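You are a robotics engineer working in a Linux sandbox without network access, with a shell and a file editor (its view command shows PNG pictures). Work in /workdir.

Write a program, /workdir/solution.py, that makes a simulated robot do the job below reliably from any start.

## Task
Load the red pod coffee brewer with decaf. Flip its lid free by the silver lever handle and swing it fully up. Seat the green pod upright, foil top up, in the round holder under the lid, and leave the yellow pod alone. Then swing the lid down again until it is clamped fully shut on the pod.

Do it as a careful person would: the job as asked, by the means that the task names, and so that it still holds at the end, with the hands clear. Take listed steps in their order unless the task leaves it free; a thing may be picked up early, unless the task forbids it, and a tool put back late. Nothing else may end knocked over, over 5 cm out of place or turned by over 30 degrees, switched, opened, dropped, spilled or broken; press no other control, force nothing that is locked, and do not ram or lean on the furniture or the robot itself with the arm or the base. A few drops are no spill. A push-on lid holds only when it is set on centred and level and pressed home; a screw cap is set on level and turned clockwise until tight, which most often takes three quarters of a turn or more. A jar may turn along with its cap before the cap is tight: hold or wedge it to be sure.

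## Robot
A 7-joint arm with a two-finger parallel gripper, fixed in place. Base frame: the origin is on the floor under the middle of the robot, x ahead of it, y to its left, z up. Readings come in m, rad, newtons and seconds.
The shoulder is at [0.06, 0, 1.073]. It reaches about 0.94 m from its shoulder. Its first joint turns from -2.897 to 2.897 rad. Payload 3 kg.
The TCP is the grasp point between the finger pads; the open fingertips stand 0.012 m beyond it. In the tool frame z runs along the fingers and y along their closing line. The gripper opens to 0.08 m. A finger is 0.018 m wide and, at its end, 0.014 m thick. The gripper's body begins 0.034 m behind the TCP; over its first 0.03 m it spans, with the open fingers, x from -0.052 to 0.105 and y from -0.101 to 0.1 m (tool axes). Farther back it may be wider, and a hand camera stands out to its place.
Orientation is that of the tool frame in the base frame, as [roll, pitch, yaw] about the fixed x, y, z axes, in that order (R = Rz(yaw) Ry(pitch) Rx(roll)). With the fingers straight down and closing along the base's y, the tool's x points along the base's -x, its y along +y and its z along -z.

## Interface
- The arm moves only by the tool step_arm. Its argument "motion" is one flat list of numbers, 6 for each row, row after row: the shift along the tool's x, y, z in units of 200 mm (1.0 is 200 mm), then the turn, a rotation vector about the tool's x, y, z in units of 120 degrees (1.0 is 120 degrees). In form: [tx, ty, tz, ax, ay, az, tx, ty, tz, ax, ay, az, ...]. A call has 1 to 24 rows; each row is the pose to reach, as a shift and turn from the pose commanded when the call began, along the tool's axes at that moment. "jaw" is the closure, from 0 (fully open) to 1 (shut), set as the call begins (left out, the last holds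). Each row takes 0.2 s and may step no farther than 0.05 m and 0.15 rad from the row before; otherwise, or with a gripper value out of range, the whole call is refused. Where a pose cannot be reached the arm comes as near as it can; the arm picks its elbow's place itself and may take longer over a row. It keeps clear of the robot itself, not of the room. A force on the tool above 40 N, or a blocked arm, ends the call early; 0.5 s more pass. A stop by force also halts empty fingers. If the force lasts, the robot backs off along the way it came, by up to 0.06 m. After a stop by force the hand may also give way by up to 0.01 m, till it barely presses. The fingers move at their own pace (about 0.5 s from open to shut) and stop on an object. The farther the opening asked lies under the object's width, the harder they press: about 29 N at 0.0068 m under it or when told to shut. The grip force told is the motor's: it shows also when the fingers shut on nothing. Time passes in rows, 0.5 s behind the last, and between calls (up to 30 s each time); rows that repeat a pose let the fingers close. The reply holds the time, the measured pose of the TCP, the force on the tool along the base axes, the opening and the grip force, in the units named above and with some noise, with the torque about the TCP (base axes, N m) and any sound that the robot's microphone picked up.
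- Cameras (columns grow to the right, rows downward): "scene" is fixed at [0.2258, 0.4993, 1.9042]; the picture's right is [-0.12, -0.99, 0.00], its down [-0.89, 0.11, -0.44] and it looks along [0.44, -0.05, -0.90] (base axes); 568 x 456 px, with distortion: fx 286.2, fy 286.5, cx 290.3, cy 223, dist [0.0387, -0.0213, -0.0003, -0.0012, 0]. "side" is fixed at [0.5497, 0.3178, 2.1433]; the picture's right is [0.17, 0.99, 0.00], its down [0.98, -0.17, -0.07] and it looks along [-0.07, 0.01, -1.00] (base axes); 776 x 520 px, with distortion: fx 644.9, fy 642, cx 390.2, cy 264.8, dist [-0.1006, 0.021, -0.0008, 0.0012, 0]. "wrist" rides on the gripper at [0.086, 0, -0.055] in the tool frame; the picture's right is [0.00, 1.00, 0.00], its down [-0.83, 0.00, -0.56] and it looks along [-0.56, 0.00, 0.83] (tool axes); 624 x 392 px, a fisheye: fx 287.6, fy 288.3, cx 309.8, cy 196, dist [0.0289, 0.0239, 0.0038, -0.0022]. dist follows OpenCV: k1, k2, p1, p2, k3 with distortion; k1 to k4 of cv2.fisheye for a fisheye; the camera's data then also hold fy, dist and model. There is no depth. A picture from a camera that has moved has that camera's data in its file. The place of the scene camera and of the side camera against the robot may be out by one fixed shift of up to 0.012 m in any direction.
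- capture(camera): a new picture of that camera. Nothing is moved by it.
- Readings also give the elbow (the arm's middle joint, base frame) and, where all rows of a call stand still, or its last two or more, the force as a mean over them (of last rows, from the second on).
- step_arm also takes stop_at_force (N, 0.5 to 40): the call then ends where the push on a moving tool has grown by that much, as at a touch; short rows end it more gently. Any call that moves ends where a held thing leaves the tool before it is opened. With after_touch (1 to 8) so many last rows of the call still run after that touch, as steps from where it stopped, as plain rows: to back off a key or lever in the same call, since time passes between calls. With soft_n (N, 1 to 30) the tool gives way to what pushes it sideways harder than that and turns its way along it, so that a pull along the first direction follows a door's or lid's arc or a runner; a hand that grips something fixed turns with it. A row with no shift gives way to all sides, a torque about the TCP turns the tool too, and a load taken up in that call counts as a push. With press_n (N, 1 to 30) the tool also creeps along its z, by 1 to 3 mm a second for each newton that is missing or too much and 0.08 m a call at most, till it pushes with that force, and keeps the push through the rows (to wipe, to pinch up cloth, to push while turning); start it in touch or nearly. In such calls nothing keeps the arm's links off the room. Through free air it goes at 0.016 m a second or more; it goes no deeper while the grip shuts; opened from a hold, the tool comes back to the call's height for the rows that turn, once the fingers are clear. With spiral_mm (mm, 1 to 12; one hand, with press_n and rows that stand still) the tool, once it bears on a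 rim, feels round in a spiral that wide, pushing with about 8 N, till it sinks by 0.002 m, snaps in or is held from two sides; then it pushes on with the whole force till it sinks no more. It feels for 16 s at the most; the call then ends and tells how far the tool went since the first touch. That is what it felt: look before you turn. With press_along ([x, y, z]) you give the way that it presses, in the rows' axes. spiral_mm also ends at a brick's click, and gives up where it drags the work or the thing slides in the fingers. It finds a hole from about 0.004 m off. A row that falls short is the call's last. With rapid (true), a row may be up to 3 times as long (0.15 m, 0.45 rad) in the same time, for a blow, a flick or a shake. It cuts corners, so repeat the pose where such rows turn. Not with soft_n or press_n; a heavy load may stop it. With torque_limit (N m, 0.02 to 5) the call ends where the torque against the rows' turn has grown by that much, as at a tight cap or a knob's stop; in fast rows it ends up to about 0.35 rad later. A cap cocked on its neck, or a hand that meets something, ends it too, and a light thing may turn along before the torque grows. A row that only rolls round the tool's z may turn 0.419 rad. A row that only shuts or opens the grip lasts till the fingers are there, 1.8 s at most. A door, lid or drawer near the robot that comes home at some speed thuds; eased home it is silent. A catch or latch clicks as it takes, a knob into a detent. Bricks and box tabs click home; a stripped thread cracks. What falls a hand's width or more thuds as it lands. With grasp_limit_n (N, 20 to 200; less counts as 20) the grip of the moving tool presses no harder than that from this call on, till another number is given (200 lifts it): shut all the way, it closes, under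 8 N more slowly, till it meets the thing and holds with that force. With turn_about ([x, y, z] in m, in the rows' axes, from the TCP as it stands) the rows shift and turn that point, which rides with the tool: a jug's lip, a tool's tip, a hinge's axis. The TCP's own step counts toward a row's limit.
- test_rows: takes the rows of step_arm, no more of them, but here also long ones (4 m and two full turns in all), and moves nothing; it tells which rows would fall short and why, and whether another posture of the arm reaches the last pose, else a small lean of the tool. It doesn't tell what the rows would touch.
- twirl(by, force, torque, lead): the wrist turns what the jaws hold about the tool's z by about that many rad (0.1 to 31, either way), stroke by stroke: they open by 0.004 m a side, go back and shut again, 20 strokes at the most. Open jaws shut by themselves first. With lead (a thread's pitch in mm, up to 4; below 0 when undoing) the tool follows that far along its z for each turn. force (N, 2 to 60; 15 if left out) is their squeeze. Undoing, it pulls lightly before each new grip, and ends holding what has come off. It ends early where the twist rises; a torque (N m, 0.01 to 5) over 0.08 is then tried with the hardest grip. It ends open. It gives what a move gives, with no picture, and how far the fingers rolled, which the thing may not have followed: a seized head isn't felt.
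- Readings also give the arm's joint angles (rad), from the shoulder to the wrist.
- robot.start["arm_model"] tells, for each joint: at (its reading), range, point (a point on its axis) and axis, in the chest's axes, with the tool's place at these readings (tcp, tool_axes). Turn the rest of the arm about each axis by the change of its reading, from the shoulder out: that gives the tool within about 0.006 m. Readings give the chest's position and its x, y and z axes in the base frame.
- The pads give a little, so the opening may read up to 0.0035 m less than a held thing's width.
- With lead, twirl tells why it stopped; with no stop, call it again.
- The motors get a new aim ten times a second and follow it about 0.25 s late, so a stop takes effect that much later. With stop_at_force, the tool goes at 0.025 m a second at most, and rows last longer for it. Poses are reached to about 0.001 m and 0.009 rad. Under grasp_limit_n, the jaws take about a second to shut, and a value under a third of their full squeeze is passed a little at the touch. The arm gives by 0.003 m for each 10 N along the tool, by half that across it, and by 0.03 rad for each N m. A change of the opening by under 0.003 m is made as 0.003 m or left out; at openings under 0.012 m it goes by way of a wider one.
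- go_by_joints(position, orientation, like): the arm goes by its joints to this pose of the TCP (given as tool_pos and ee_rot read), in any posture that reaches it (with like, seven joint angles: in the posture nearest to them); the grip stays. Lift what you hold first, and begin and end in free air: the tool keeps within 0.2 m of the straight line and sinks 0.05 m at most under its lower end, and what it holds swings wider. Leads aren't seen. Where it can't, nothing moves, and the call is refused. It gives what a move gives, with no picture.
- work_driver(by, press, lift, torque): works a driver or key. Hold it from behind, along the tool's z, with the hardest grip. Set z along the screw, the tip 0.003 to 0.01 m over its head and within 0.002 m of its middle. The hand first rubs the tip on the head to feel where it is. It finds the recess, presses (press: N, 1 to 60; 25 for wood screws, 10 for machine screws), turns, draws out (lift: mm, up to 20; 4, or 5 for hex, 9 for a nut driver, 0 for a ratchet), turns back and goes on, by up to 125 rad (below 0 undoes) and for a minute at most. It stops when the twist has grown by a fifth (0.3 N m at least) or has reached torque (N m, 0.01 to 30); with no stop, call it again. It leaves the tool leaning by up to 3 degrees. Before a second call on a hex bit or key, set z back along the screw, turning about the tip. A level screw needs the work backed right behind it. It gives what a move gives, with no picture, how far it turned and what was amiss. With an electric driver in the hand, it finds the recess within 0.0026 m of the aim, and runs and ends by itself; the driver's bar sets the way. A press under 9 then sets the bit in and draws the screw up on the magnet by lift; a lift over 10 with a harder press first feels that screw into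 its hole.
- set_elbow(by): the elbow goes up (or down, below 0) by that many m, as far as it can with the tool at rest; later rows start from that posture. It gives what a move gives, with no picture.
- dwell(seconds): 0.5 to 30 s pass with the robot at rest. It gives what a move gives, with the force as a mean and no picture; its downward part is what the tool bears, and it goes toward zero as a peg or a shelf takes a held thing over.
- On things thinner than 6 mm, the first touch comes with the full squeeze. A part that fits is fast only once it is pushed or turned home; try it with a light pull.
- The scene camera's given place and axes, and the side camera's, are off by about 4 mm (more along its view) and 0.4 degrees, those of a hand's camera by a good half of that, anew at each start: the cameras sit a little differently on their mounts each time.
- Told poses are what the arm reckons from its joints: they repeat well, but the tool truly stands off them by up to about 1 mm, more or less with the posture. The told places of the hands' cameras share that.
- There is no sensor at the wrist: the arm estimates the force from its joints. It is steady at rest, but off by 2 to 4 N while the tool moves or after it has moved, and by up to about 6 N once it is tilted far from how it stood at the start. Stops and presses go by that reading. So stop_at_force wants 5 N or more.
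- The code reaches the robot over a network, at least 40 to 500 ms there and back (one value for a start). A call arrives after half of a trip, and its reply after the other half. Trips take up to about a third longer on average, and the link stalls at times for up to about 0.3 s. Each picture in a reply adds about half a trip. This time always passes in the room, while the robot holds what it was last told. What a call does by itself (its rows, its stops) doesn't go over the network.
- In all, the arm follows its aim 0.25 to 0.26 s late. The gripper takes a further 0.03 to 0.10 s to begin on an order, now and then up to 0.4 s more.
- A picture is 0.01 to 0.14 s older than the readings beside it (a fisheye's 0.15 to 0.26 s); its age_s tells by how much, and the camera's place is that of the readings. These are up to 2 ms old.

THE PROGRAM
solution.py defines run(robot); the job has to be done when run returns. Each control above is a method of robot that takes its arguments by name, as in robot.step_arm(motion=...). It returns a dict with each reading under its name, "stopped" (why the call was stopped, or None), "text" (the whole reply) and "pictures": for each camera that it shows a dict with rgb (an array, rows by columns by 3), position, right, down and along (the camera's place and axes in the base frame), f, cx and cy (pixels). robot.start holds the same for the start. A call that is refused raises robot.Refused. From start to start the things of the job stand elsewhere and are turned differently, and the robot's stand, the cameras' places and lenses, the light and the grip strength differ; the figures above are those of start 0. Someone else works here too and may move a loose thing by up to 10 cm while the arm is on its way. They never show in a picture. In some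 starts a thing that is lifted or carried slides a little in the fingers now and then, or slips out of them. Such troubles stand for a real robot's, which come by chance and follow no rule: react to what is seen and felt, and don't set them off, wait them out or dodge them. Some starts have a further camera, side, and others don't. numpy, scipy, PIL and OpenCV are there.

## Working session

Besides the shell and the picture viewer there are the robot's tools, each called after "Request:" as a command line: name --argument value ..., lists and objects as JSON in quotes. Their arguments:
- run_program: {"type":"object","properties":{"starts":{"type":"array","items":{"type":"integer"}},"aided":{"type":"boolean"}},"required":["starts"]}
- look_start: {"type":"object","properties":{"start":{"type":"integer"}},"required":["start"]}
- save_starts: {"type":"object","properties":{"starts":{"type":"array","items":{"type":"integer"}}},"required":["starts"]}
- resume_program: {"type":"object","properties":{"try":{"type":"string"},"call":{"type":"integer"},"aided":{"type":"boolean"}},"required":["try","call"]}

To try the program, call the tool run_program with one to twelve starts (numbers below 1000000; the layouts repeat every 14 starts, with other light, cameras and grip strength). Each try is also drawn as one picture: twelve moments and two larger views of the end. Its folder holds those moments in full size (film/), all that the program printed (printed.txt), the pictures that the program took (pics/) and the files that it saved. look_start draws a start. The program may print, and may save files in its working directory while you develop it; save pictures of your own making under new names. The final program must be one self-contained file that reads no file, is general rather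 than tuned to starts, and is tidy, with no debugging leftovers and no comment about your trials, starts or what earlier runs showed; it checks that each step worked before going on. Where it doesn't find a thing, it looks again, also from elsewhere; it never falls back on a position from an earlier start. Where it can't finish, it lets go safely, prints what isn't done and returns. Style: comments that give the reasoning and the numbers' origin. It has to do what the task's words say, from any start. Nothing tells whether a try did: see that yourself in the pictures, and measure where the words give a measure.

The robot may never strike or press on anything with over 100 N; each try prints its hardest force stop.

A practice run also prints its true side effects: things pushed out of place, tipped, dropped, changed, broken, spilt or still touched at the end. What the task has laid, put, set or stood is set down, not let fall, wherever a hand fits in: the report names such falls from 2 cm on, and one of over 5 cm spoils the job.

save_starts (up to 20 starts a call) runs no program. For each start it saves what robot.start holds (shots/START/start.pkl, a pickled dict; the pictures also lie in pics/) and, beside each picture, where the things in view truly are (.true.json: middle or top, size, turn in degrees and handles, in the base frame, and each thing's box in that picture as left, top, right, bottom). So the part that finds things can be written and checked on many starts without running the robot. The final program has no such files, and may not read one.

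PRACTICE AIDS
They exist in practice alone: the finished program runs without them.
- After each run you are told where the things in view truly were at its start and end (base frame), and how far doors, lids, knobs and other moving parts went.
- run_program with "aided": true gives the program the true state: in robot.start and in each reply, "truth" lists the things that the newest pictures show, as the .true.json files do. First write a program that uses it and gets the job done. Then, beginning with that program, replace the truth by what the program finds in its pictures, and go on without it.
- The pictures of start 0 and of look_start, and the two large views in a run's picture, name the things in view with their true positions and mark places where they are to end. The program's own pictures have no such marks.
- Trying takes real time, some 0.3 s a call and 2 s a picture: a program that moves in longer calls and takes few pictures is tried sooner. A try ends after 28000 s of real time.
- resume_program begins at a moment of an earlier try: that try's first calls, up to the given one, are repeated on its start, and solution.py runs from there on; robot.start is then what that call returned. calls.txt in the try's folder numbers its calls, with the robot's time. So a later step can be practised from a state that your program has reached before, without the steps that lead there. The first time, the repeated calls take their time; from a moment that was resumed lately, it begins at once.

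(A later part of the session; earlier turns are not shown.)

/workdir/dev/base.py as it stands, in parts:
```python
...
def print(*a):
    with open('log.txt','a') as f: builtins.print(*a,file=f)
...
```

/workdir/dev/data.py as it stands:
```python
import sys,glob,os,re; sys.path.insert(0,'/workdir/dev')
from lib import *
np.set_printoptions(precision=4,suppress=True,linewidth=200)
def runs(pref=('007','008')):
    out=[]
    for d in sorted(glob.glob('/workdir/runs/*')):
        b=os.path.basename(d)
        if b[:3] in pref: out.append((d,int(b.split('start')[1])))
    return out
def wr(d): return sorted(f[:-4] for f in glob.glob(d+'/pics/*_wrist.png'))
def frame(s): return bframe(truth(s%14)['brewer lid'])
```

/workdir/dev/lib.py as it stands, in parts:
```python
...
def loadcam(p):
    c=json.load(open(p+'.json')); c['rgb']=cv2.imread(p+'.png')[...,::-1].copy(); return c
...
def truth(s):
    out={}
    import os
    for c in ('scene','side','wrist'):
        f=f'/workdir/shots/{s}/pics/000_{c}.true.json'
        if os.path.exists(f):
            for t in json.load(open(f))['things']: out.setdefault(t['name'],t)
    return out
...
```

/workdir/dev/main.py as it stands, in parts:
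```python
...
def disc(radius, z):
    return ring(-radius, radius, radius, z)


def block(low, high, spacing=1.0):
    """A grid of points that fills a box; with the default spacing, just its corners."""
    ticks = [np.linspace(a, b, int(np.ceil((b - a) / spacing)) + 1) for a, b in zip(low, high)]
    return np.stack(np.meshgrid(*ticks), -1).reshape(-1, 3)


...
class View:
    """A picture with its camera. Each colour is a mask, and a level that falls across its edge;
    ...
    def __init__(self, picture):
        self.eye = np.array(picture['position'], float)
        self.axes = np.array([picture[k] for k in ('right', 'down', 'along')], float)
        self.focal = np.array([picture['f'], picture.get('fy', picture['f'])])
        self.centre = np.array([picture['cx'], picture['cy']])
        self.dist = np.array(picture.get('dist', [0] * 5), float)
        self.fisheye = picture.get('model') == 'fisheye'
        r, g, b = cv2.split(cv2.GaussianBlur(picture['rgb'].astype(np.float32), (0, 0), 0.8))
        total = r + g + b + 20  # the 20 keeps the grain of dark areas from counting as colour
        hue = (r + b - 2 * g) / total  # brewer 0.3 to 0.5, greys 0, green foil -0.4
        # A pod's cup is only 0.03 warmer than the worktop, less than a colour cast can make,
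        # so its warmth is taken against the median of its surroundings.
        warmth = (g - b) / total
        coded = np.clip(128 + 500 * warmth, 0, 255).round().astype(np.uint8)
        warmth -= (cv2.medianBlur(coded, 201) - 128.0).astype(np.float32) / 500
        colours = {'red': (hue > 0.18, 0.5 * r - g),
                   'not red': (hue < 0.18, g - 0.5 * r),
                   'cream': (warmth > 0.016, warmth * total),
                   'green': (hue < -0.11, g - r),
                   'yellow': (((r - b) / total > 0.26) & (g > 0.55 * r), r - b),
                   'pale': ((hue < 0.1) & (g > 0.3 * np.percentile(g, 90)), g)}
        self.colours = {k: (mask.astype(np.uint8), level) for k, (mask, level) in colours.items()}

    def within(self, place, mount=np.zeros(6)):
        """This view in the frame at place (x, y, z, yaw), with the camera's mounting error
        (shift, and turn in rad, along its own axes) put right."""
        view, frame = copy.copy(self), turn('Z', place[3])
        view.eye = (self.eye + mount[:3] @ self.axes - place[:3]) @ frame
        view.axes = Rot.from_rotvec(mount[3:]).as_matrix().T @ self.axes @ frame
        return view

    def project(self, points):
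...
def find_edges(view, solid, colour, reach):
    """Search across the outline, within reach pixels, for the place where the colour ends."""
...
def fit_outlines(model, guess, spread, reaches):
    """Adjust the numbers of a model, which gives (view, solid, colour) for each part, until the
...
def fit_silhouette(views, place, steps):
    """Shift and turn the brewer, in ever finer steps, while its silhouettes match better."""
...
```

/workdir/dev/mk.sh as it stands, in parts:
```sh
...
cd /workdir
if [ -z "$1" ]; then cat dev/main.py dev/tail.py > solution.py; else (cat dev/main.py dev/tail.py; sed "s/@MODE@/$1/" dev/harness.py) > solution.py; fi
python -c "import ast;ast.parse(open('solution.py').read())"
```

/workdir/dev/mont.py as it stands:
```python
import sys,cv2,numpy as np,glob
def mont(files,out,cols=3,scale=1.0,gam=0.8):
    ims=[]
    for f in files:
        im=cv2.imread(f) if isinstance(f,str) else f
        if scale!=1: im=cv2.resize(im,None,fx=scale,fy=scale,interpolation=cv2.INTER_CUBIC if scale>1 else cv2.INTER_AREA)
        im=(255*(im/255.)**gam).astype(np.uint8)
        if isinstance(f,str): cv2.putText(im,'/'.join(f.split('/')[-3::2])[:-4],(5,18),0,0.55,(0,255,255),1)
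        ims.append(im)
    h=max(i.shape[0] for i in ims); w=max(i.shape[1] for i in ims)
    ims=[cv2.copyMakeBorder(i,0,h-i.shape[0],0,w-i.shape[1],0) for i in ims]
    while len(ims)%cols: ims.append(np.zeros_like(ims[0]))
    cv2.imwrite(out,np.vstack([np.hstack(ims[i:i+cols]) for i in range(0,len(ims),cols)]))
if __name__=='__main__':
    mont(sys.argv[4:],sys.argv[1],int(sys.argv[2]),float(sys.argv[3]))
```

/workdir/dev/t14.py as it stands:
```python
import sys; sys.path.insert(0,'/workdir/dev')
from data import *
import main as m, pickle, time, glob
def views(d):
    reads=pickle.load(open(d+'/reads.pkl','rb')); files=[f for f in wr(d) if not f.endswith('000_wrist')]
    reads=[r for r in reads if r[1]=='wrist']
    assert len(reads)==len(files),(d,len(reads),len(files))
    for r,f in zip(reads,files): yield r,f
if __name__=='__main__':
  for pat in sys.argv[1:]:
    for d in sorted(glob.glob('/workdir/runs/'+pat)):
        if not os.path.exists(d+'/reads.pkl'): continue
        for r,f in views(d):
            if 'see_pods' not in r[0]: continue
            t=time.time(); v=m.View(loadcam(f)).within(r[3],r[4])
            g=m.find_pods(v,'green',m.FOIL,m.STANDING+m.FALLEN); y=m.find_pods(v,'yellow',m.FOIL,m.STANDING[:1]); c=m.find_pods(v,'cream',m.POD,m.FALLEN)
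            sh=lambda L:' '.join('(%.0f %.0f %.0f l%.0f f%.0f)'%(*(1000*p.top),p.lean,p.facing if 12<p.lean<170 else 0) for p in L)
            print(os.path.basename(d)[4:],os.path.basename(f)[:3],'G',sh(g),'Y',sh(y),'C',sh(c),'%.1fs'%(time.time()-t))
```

```bash
cd /workdir && cat > dev/t17.py <<'EOF'
import sys; sys.path.insert(0,'/workdir/dev')
from t14 import *
def true_place(s):
    T=truth(s%14); o,B=frame(s); lid=T['brewer lid']
    est=[np.array(lid['pivot'])-B@m.HINGE, np.array(lid['handles'][0])-B@m.BAR, np.array(lid['centre'])-B@np.array([-0.007,0,0.313])]
    return np.r_[np.mean(est,0)[:2],0.9,np.degrees(np.arctan2(B[1,0],B[0,0]))],B
if __name__=='__main__':
  for d in sorted(glob.glob('/workdir/runs/01*')):
    if not os.path.exists(d+'/reads.pkl'): continue
    s=int(d.split('start')[1]); r=pickle.load(open(d+'/reads.pkl','rb'))[-1]
    if not r[4].any(): continue
    P,B=true_place(s)
    print(os.path.basename(d),(1000*(r[3][:3]-P[:3])@B).round(1),round(r[3][3]-P[3],2),'mount',(1000*r[4]).round(1))
EOF
python dev/t17.py; P=runs/013_start12/pics; python dev/mont.py /tmp/m.png 2 1 $P/003_wrist.png $P/006_wrist.png $P/009_wrist.png $P/012_wrist.png; ls $P | head -20
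```

```text
010_start14 [-0.1  0.4 -1. ] 0.15 mount [ 0.6  1.4  2.8 -3.1  0.5 -1. ]
010_start16 [ 1.5  0.  -1.4] 0.37 mount [ 2.2 -1.   2.2 -0.9  3.   0.1]
010_start19 [ 1.4  1.2 -2.7] 0.41 mount [ 0.6 -0.5  0.9 -0.5  2.1  1.3]
010_start21 [-0.2 -0.6 -1.5] 0.04 mount [ 0.7  0.2  0.6 -0.6  1.5  0.3]
010_start22 [-0.2 -0.5 -1.4] 0.03 mount [-0.2 -1.5 -0.3 -1.4  0.6 -0. ]
010_start24 [ 0.4 -0.  -0.9] 0.17 mount [ 0.1 -2.1 -0.8 -0.5  2.8  0.2]
011_start0 [ 0.7  0.7 -2. ] -0.05 mount [ 0.6 -2.   1.6  0.7 -1.2 -1.3]
011_start2 [-0.3 -0.9 -2.8] 0.24 mount [ 0.  -1.1  1.7  0.1 -1.  -1.6]
011_start3 [ 0.1 -0.3 -0.9] 0.02 mount [ 0.3 -0.4  1.3 -1.7  1.6  0.1]
011_start4 [ 0.4  0.6 -3.3] 0.12 mount [ 2.  -1.8  1.  -1.8  4.   1.9]
011_start5 [ 0.8  0.2 -2.3] -0.14 mount [-0.5 -1.3  3.   0.2  0.8  1.6]
012_start1 [ 0.2  0.1 -1.3] 0.07 mount [-0.6 -3.6  1.9  1.8 -2.8 -3.9]
012_start11 [-2.5  0.5 -2.5] 0.36 mount [ 2.2  2.3  2.2 -4.   0.9 -2. ]
012_start12 [ 0.8 -0.9 -1.7] 0.02 mount [ 0.2  1.5  0.9 -3.1  0.6 -1. ]
012_start4 [-0.   0.8 -2.7] 0.1 mount [ 2.2 -1.8  0.7 -3.1  3.8  1.2]
012_start7 [ 0.8 -0.1 -2.8] 0.11 mount [ 0.8 -1.4  0.1 -1.2  1.3 -1.5]
012_start9 [ 0.2 -0.7 -2.6] -0.05 mount [ 0.4 -1.7 -1.1 -1.3  2.   0.8]
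013_start11 [-3.1  0.4 -0.9] 0.3 mount [ 2.4  3.2  1.1 -3.3  0.1 -1.3]
013_start12 [ 0.6 -0.9 -1.7] 0.0 mount [ 0.1  1.4  1.1 -3.3  1.1 -1.2]
000_scene.json
000_scene.png
000_side.json
000_side.png
000_wrist.json
000_wrist.png
003_wrist.json
003_wrist.png
006_wrist.json
006_wrist.png
009_wrist.json
009_wrist.png
012_wrist.json
012_wrist.png
014_wrist.json
014_wrist.png
017_wrist.json
017_wrist.png
019_wrist.json
019_wrist.png
```

```bash
cd /workdir && cat > dev/t18.py <<'EOF'
import sys; sys.path.insert(0,'/workdir/dev')
from t14 import *
ims=[]
for d in ['013_start12','013_start11']:
    V=list(views('/workdir/runs/'+d))[1:5]
    mx=np.max([loadcam(f)['rgb'] for r,f in V],0)
    r,f=V[0]; c=loadcam(f); v=m.View(c)
    p=np.array(r[2]['tool_pos']); R=Rot.from_euler('xyz',r[2]['ee_rot']).as_matrix(); w=r[2]['gripper_width']
    row=[]
    for sg,x0 in ((-1,140),(1,390)):
        im=cv2.resize((255*(mx[240:360,x0:x0+100,::-1]/255.)**0.6).astype(np.uint8),None,fx=5,fy=5,interpolation=cv2.INTER_CUBIC)
        for z,col in ((0.012,(0,255,0)),(-0.008,(255,255,0))):
            P=np.array([[-0.009,sg*w/2,z],[0.009,sg*w/2,z],[0.009,sg*(w/2+0.014),z],[-0.009,sg*(w/2+0.014),z]])@R.T+p
            px=(v.project(P)-[x0,240]+0.5)*5
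            cv2.polylines(im,[px.round().astype(np.int32)],True,col,1)
        row.append(im)
    ims.append(np.hstack(row))
cv2.imwrite('/tmp/m.png',np.vstack(ims))
EOF
python dev/t18.py
```

```text
Traceback (most recent call last):
  File "/workdir/dev/t18.py", line 5, in <module>
    V=list(views('/workdir/runs/'+d))[1:5]
      ~~~~^^^^^^^^^^^^^^^^^^^^^^^^^^^
  File "/workdir/dev/t14.py", line 7, in views
    assert len(reads)==len(files),(d,len(reads),len(files))
           ^^^^^^^^^^^^^^^^^^^^^^
AssertionError: ('/workdir/runs/013_start12', 19, 43)
```

View /tmp/m.png

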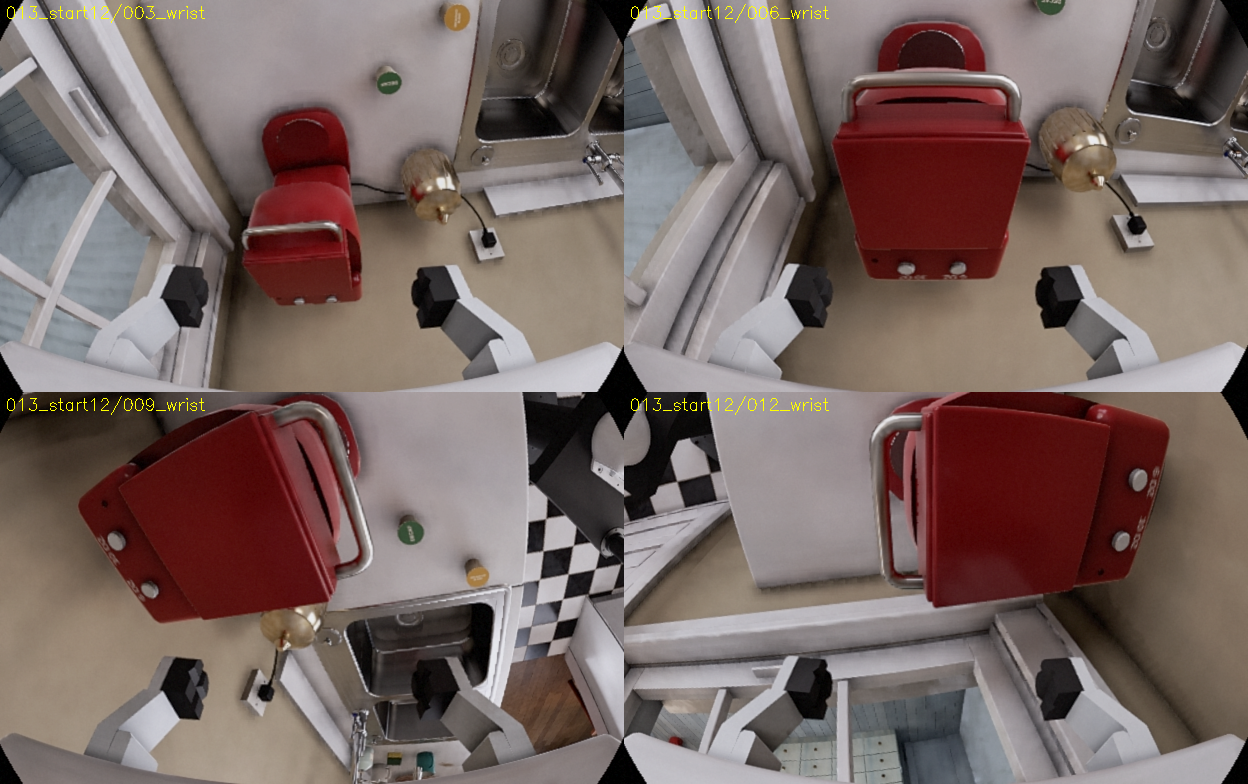

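```bash
cd /workdir && sed -i "s/\['013_start12','013_start11'\]/['012_start12','012_start11']/" dev/t18.py && python dev/t18.py
```

```text
(no output)
```

View /tmp/m.png

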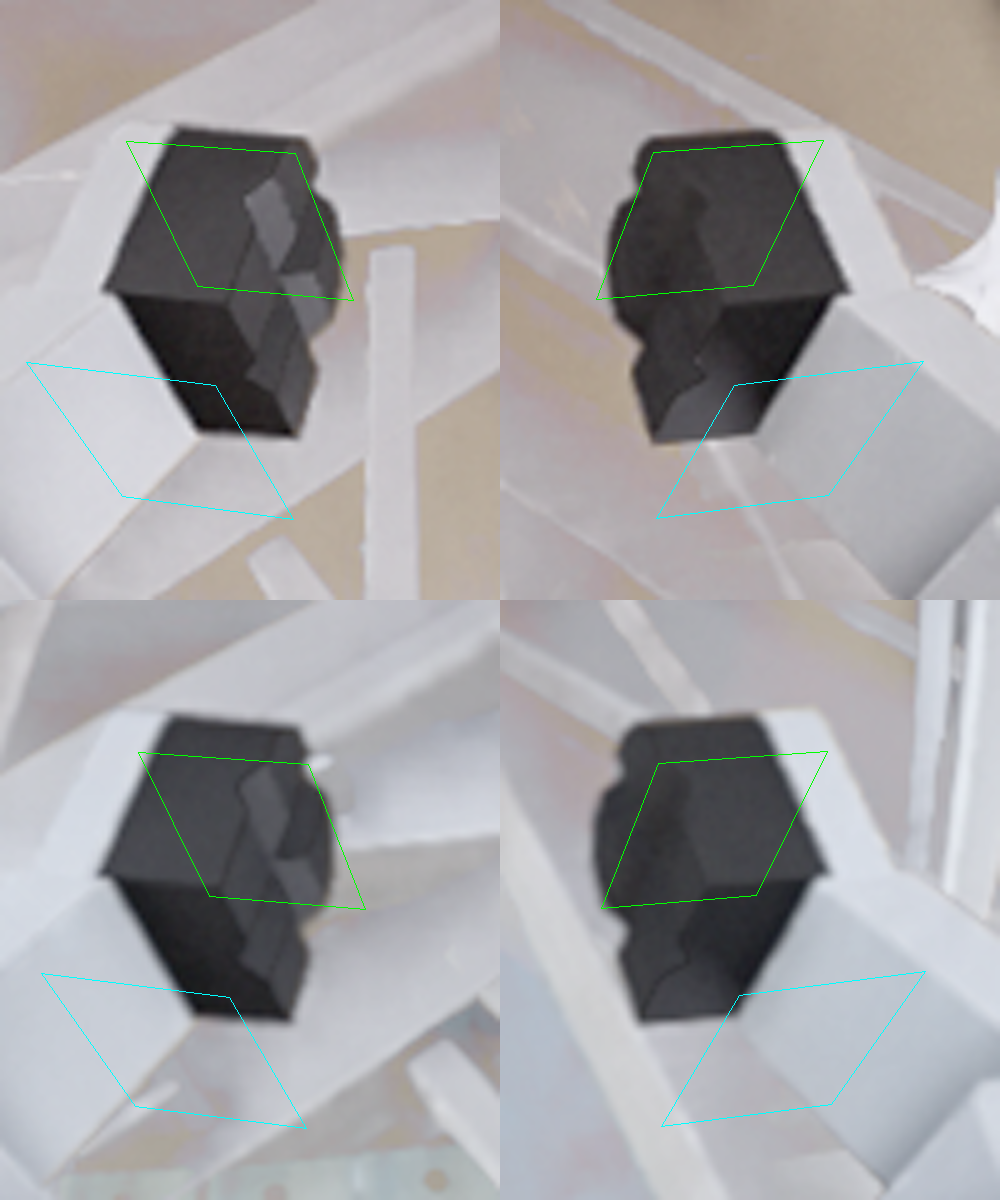

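```bash
cd /workdir && python - <<'EOF'
s=open('dev/main.py').read()
a="""                   'pale': ((hue < 0.1)"""
s=s.replace(a,"""                   'dark': (total < 0.35 * np.percentile(total, 90), -g),
"""+a)
open('dev/main.py','w').write(s)
EOF
cat > dev/t19.py <<'EOF'
import sys; sys.path.insert(0,'/workdir/dev')
from t17 import *
from scipy.optimize import least_squares
from scipy.sparse import lil_matrix
def load(pats=('010*','011*','012*')):
    D={}
    for pat in pats:
      for d in sorted(glob.glob('/workdir/runs/'+pat)):
        if not os.path.exists(d+'/reads.pkl'): continue
        s=int(d.split('start')[1])
        V=[(r,f) for r,f in views(d) if r[0].startswith('measure_brewer')][:4]
        if len(V)<4: continue
        last=pickle.load(open(d+'/reads.pkl','rb'))[-1]
        D[s]=dict(d=d,views=[m.View(loadcam(f)) for r,f in V],poses=[(np.array(r[2]['tool_pos']),Rot.from_euler('xyz',r[2]['ee_rot']).as_matrix(),r[2]['gripper_width']) for r,f in V],true=true_place(s)[0],B=true_place(s)[1],est=last[3],mount=last[4],rough=V[0][0][3])
    return D
names='px0 px1 py0 py1 pz0 pz1 bx by br bz0 bz1 lf lw ltop lb lbot'.split()
g0=np.array([-0.009,0.009,0.04,0.05,-0.002,0.012, 0.1314,0.03,0.009,0.3116,0.3173, -0.0535,0.069,0.329,0.0715,0.282])
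def shapes(g):
    G=dict(zip(names,g))
    pad=m.block((G['px0'],G['py0'],G['pz0']),(G['px1'],G['py1'],G['pz1']))
    but=[np.r_[m.disc(G['br'],G['bz0']),m.disc(G['br'],G['bz1'])]+(G['bx'],y,0) for y in (-G['by'],G['by'])]
    f,w,t,b=G['lf'],G['lw'],G['ltop'],G['lb']
    lid=np.r_[m.block((f,-w+.001,G['lbot']),(0.06,w-.001,t-.003)),m.block((f,-w,.32),(b,w,t-.003)),m.block((f+.001,-w+.001,.32),(b-.001,w-.001,t-.0008)),m.block((f+.003,-w+.003,.32),(b-.003,w-.003,t))]
    return pad,but,lid
def parts(r,x,sh):
    pad,but,lid=sh
    seen=[v.within(x[:4],x[4:]) for v in r['views']]; base=[v.within(np.zeros(4),x[4:]) for v in r['views']]
    return [(v,b,'not red') for v in seen for b in but]+[(v,lid,'red') for v in seen]+[(v,(pad*(1,sg,1))@R.T+p,'dark') for v,(p,R,w) in zip(base,r['poses']) for sg in (-1,1)]
if __name__=='__main__':
    D=load(); R=list(D.values()); n=len(R); ng=len(g0)
    x0=np.r_[g0,np.concatenate([np.r_[r['true'],np.zeros(6)] for r in R])]
    sp=np.r_[np.full(ng,0.002),np.tile([0.0005,0.0005,0.0003,0.1]+[0.0013]*3+[0.003]*3,n)]
    x=x0.copy()
    for i,r in enumerate(R): x[ng+10*i+4:ng+10*i+10]=r['mount']
    for reach in (12,8,5,3,3):
        sh=shapes(x[:ng]); E=[[m.find_edges(*p,reach) for p in parts(r,x[ng+10*i:ng+10*i+10],sh)] for i,r in enumerate(R)]
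        def gaps(x):
            sh=shapes(x[:ng])
            return [[((v.project(w@s)-seen)*o).sum(1) for (v,s,_),(w,o,seen) in zip(parts(r,x[ng+10*i:ng+10*i+10],sh),E[i])] for i,r in enumerate(R)]
        def res(x):
            g=np.concatenate([np.concatenate(a) for a in gaps(x)]); return np.r_[0.5*g/(1+(4*g/reach)**2)**.25,(x-x0)/sp]
        N=[sum(len(e[0]) for e in Ei) for Ei in E]
        for it in range(5):
            r0=res(x); J=np.zeros((len(r0),len(x))); off=np.r_[0,np.cumsum(N)]
            for k in range(ng):
                d=np.zeros(len(x)); d[k]=sp[k]*1e-3; J[:,k]=(res(x+d)-r0)*1e3
            for k in range(10):
                d=np.zeros(len(x)); d[ng+k::10]=sp[ng+k::10]*1e-3; dr=(res(x+d)-r0)*1e3
                for i in range(n): J[off[i]:off[i+1],ng+10*i+k]=dr[off[i]:off[i+1]]; J[off[-1]+ng+10*i+k,ng+10*i+k]=1
            x=x-sp*np.linalg.solve(J.T@J,J.T@r0)
        G=gaps(x); print(reach,(res(x)**2).sum().round(),'shares',np.mean([[(abs(g)<1.5).sum()/64 for g in a] for a in G],0).round(2))
    print({k:round(float(v),4) for k,v in zip(names,x[:ng])})
    X=(x-x0)[ng:].reshape(n,10)
    for s,r,d in zip(D,R,X): print(s,(1000*d[:3]@r['B']).round(1),d[3].round(2),(1000*d[4:]).round(1))
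    print((1000*X.mean(0)).round(1),(1000*X.std(0)).round(1))
    pickle.dump(x[:ng],open('/tmp/cal2.pkl','wb'))
EOF
time python dev/t19.py
```

```text
12 7981.0 shares [0.57 0.62 0.74 0.74 0.85 0.89 0.54 0.56 0.34 0.23 0.25 0.31 0.51 0.69 0.59 0.3  0.67 0.7  0.55 0.6 ]
8 5177.0 shares [0.57 0.62 0.74 0.75 0.86 0.9  0.57 0.62 0.33 0.23 0.26 0.29 0.55 0.71 0.6  0.3  0.72 0.75 0.55 0.64]
5 3435.0 shares [0.57 0.62 0.74 0.75 0.86 0.91 0.58 0.62 0.32 0.24 0.25 0.29 0.57 0.69 0.6  0.29 0.7  0.74 0.54 0.64]
3 1686.0 shares [0.56 0.62 0.74 0.74 0.86 0.91 0.57 0.62 0.32 0.24 0.25 0.29 0.6  0.67 0.59 0.28 0.67 0.73 0.54 0.67]
3 1567.0 shares [0.56 0.61 0.74 0.75 0.86 0.9  0.57 0.62 0.32 0.24 0.27 0.29 0.6  0.67 0.59 0.28 0.67 0.72 0.54 0.68]
{'px0': -0.0138, 'px1': 0.0047, 'py0': 0.042, 'py1': 0.0517, 'pz0': -0.0016, 'pz1': 0.0141, 'bx': 0.1331, 'by': 0.0302, 'br': 0.0091, 'bz0': 0.3094, 'bz1': 0.3154, 'lf': -0.0522, 'lw': 0.0696, 'ltop': 0.3275, 'lb': 0.0758, 'lbot': 0.2746}
14 [-0.2  0.3 -0.1] -0.0 [ 0.7  1.6  2.8 -1.5 -0.5  0.8]
16 [0.5 0.1 0.1] 0.05 [ 2.4 -0.9  1.9 -0.7  1.5  2.4]
19 [-0.   1.2 -0.3] 0.07 [ 1.3 -0.1  0.2 -1.  -0.8  3.8]
21 [-0.  -0.6  0. ] -0.03 [ 0.3  0.6 -0.7 -0.   2.6  0.6]
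22 [-0.  -0.3  0.1] -0.0 [ 0.5 -1.3 -1.6 -1.1 -1.  -0.7]
24 [-0.  0.  0.] 0.01 [ 0.5 -2.2 -0.9  0.1  0.9  1.2]
0 [0.3 0.5 0. ] 0.01 [ 0.4 -1.9 -0.1 -0.2 -0.6 -1.5]
2 [-0.5 -0.3 -0.1] 0.02 [ 1.8 -0.2 -0.4  0.5 -5.  -3. ]
3 [ 0.2 -0.2  0.3] -0.01 [ 0.5  0.2  0.4  0.5  1.  -1. ]
4 [-0.4  0.3 -0.4] -0.0 [ 1.6 -1.  -0.7 -2.4  4.6  4.2]
5 [ 0.2 -0.   0. ] -0.03 [-0.9 -0.6  1.6  1.   2.1  1.8]
1 [ 0.5 -0.2  0.1] -0.0 [-2.3 -3.8  0.9  0.4  0.  -2.1]
11 [-0.3  0.3  0. ] 0.04 [ 2.1  3.6 -1.  -3.5 -0.1  1.5]
12 [ 0.2 -0.7  0.2] -0.02 [-0.1  2.8  0.1  0.6  1.6 -2. ]
7 [ 0.3 -0.1 -0. ] 0.0 [ 0.6 -0.7 -2.1 -2.   1.8 -0.4]
9 [-0.3 -0.5 -0.3] -0.04 [-0.1 -1.1 -2.6 -1.2  4.1  0.3]
[ 0.1  0.  -0.   4.3  0.6 -0.3 -0.1 -0.7  0.8  0.4] [ 0.3  0.4  0.2 28.8  1.1  1.8  1.4  1.2  2.2  2. ]
real	0m10.607s
user	0m12.891s
sys	0m0.455s
```

```bash
cd /workdir && sed -i "s/pad=m.block((G\['px0'\]/pad=m.block((-G['px1']/; s/sp=np.r_\[np.full(ng,0.002),/sp=np.r_[np.full(11,0.001),0.001,0.001,0.001,0.0003,0.0003,/" dev/t19.py && python dev/t19.py | tail -19 | grep -E "px0|^\[" ; cat > dev/t20.py <<'EOF'
import sys; sys.path.insert(0,'/workdir/dev')
from t19 import *
g=pickle.load(open('/tmp/cal2.pkl','rb')); sh=shapes(g); D=load(); out=[]
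for s,r in D.items():
    start=m.fit_silhouette(r['views'],r['rough'],(0.008,0.004,0.002,0.001))[1]
    x,shares=m.fit_outlines(lambda x:parts(r,x,sh),np.r_[start,np.zeros(6)],np.array([0.02]*3+[5]+[0.002]*3+[0.0035]*3),(12,8,5,3))
    e=np.r_[1000*(x[:3]-r['true'][:3])@r['B'],x[3]-r['true'][3]]; out.append(e)
    print(s,e.round(2),(1000*x[4:]).round(1),shares[:8].mean().round(2),shares[8:12].mean().round(2),shares[12:].mean().round(2))
print(np.mean(out,0).round(2),np.std(out,0).round(2))
EOF
python dev/t20.py
```

```text
{'px0': -0.009, 'px1': 0.0088, 'py0': 0.0398, 'py1': 0.049, 'pz0': -0.004, 'pz1': 0.0109, 'bx': 0.1326, 'by': 0.0302, 'br': 0.0091, 'bz0': 0.3096, 'bz1': 0.3156, 'lf': -0.0519, 'lw': 0.0694, 'ltop': 0.3277, 'lb': 0.0717, 'lbot': 0.2821}
[ 0.1  0.1 -0.   6.9  0.5 -0.4  0.1 -1.   0.9  0.4] [ 0.3  0.4  0.2 29.3  1.1  1.7  1.4  1.3  2.2  2.1]
14 [-0.16  0.4  -0.23 -0.04] [ 0.7  1.4  3.  -1.8 -0.5  0.8] 0.67 0.31 0.49
16 [ 1.1  -0.01 -0.15  0.27] [ 2.1 -1.   2.  -0.5  3.   1.2] 0.68 0.34 0.66
19 [ 1.    1.29 -1.11  0.26] [ 0.9 -0.1  0.5  0.7  0.8  1.7] 0.73 0.32 0.61
21 [ 0.15 -0.73 -0.12 -0.06] [ 0.4  0.5 -0.4 -0.2  1.7  1.7] 0.76 0.28 0.61
22 [-0.05 -0.4   0.12  0.01] [ 0.5 -1.4 -1.3 -1.7 -1.4 -0.4] 0.75 0.27 0.52
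24 [ 0.23  0.06 -0.02  0.02] [ 0.5 -2.2 -0.7  0.1  1.1  1.1] 0.75 0.32 0.52
0 [ 0.95  0.65 -0.23 -0.01] [ 0.3 -1.8  0.1  0.1 -0.2 -1.8] 0.72 0.27 0.68
2 [-0.34 -0.58 -0.31  0.18] [ 1.7 -0.2 -0.1  1.  -5.  -3.6] 0.74 0.3 0.42
3 [-0.27 -0.18  0.77 -0.01] [ 0.5 -0.   0.7 -1.   1.3 -0.8] 0.71 0.28 0.66
4 [ 0.07  0.44 -0.85 -0.05] [ 1.5 -1.  -0.4 -1.8  4.6  4.5] 0.74 0.26 0.61
5 [ 0.03  0.03  0.23 -0.14] [-0.8 -0.7  1.8  0.   1.6  2.5] 0.77 0.27 0.59
1 [ 1.46 -0.16 -0.18  0.08] [-2.3 -3.7  1.   1.1  0.3 -2.6] 0.53 0.22 0.55
11 [-0.5   0.41  0.07  0.24] [ 1.8  3.3 -0.7 -4.1  1.3 -0.1] 0.61 0.27 0.44
12 [ 0.25 -0.84  0.15 -0.  ] [-0.   2.6  0.4 -0.2  1.2 -1.4] 0.71 0.28 0.64
7 [ 1.01 -0.22 -0.57  0.05] [ 0.6 -0.7 -1.9 -1.3  1.8 -0.4] 0.7 0.32 0.62
9 [-0.23 -0.67 -0.5  -0.13] [ 0.1 -1.2 -2.2 -1.4  2.8  1.5] 0.67 0.32 0.66
[ 0.29 -0.03 -0.18  0.04] [0.59 0.55 0.43 0.13]
```

```bash
cd /workdir && ls runs/012_start7/pics | grep wrist.png | tr '\n' ' '; python dev/t14.py '012_start7' | head -8; python - <<'EOF'
import sys; sys.path.insert(0,'/workdir/dev')
from t14 import *
L=[f for r,f in views('/workdir/runs/012_start7') if 'see_pods' in r[0]]
f=L[3]; print(f)
c=loadcam(f); v=m.View(c); im=c['rgb'][...,::-1].copy(); mk=v.colours['cream'][0]>0
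im2=im.copy(); im2[mk]=(0.4*im[mk]+[150,0,150]).astype(np.uint8)
lv=cv2.cvtColor(np.clip(128+8*v.colours['cream'][1],0,255).astype(np.uint8),cv2.COLOR_GRAY2BGR)
cv2.imwrite('/tmp/m.png',np.vstack([np.hstack([im,im2]),np.hstack([lv,lv*0])]))
EOF
```

```text
000_wrist.png 003_wrist.png 006_wrist.png 008_wrist.png 011_wrist.png 013_wrist.png 027_wrist.png 029_wrist.png 032_wrist.png 034_wrist.png 053_wrist.png 056_wrist.png 060_wrist.png 063_wrist.png 067_wrist.png 069_wrist.png 073_wrist.png 076_wrist.png 079_wrist.png 082_wrist.png 085_wrist.png 088_wrist.png 091_wrist.png 094_wrist.png 097_wrist.png 100_wrist.png 103_wrist.png 106_wrist.png 109_wrist.png 112_wrist.png 115_wrist.png 118_wrist.png start7 032 G (-200 138 41 l0 f0) Y (-237 295 42 l0 f0) C (-194 137 0 l180 f0) 0.2s
start7 034 G (-199 139 41 l0 f0) Y (-236 295 42 l1 f0) C  0.1s
start7 053 G  Y (-237 294 42 l0 f0) C (-177 63 23 l80 f61) 0.1s
start7 056 G  Y  C  0.1s
start7 060 G  Y (-237 294 42 l0 f0) C (-176 63 23 l80 f60) 0.1s
start7 063 G  Y  C  0.1s
start7 067 G  Y (-237 294 42 l0 f0) C (-177 63 23 l80 f62) 0.2s
start7 069 G  Y  C  0.1s
/workdir/runs/012_start7/pics/056_wrist
```

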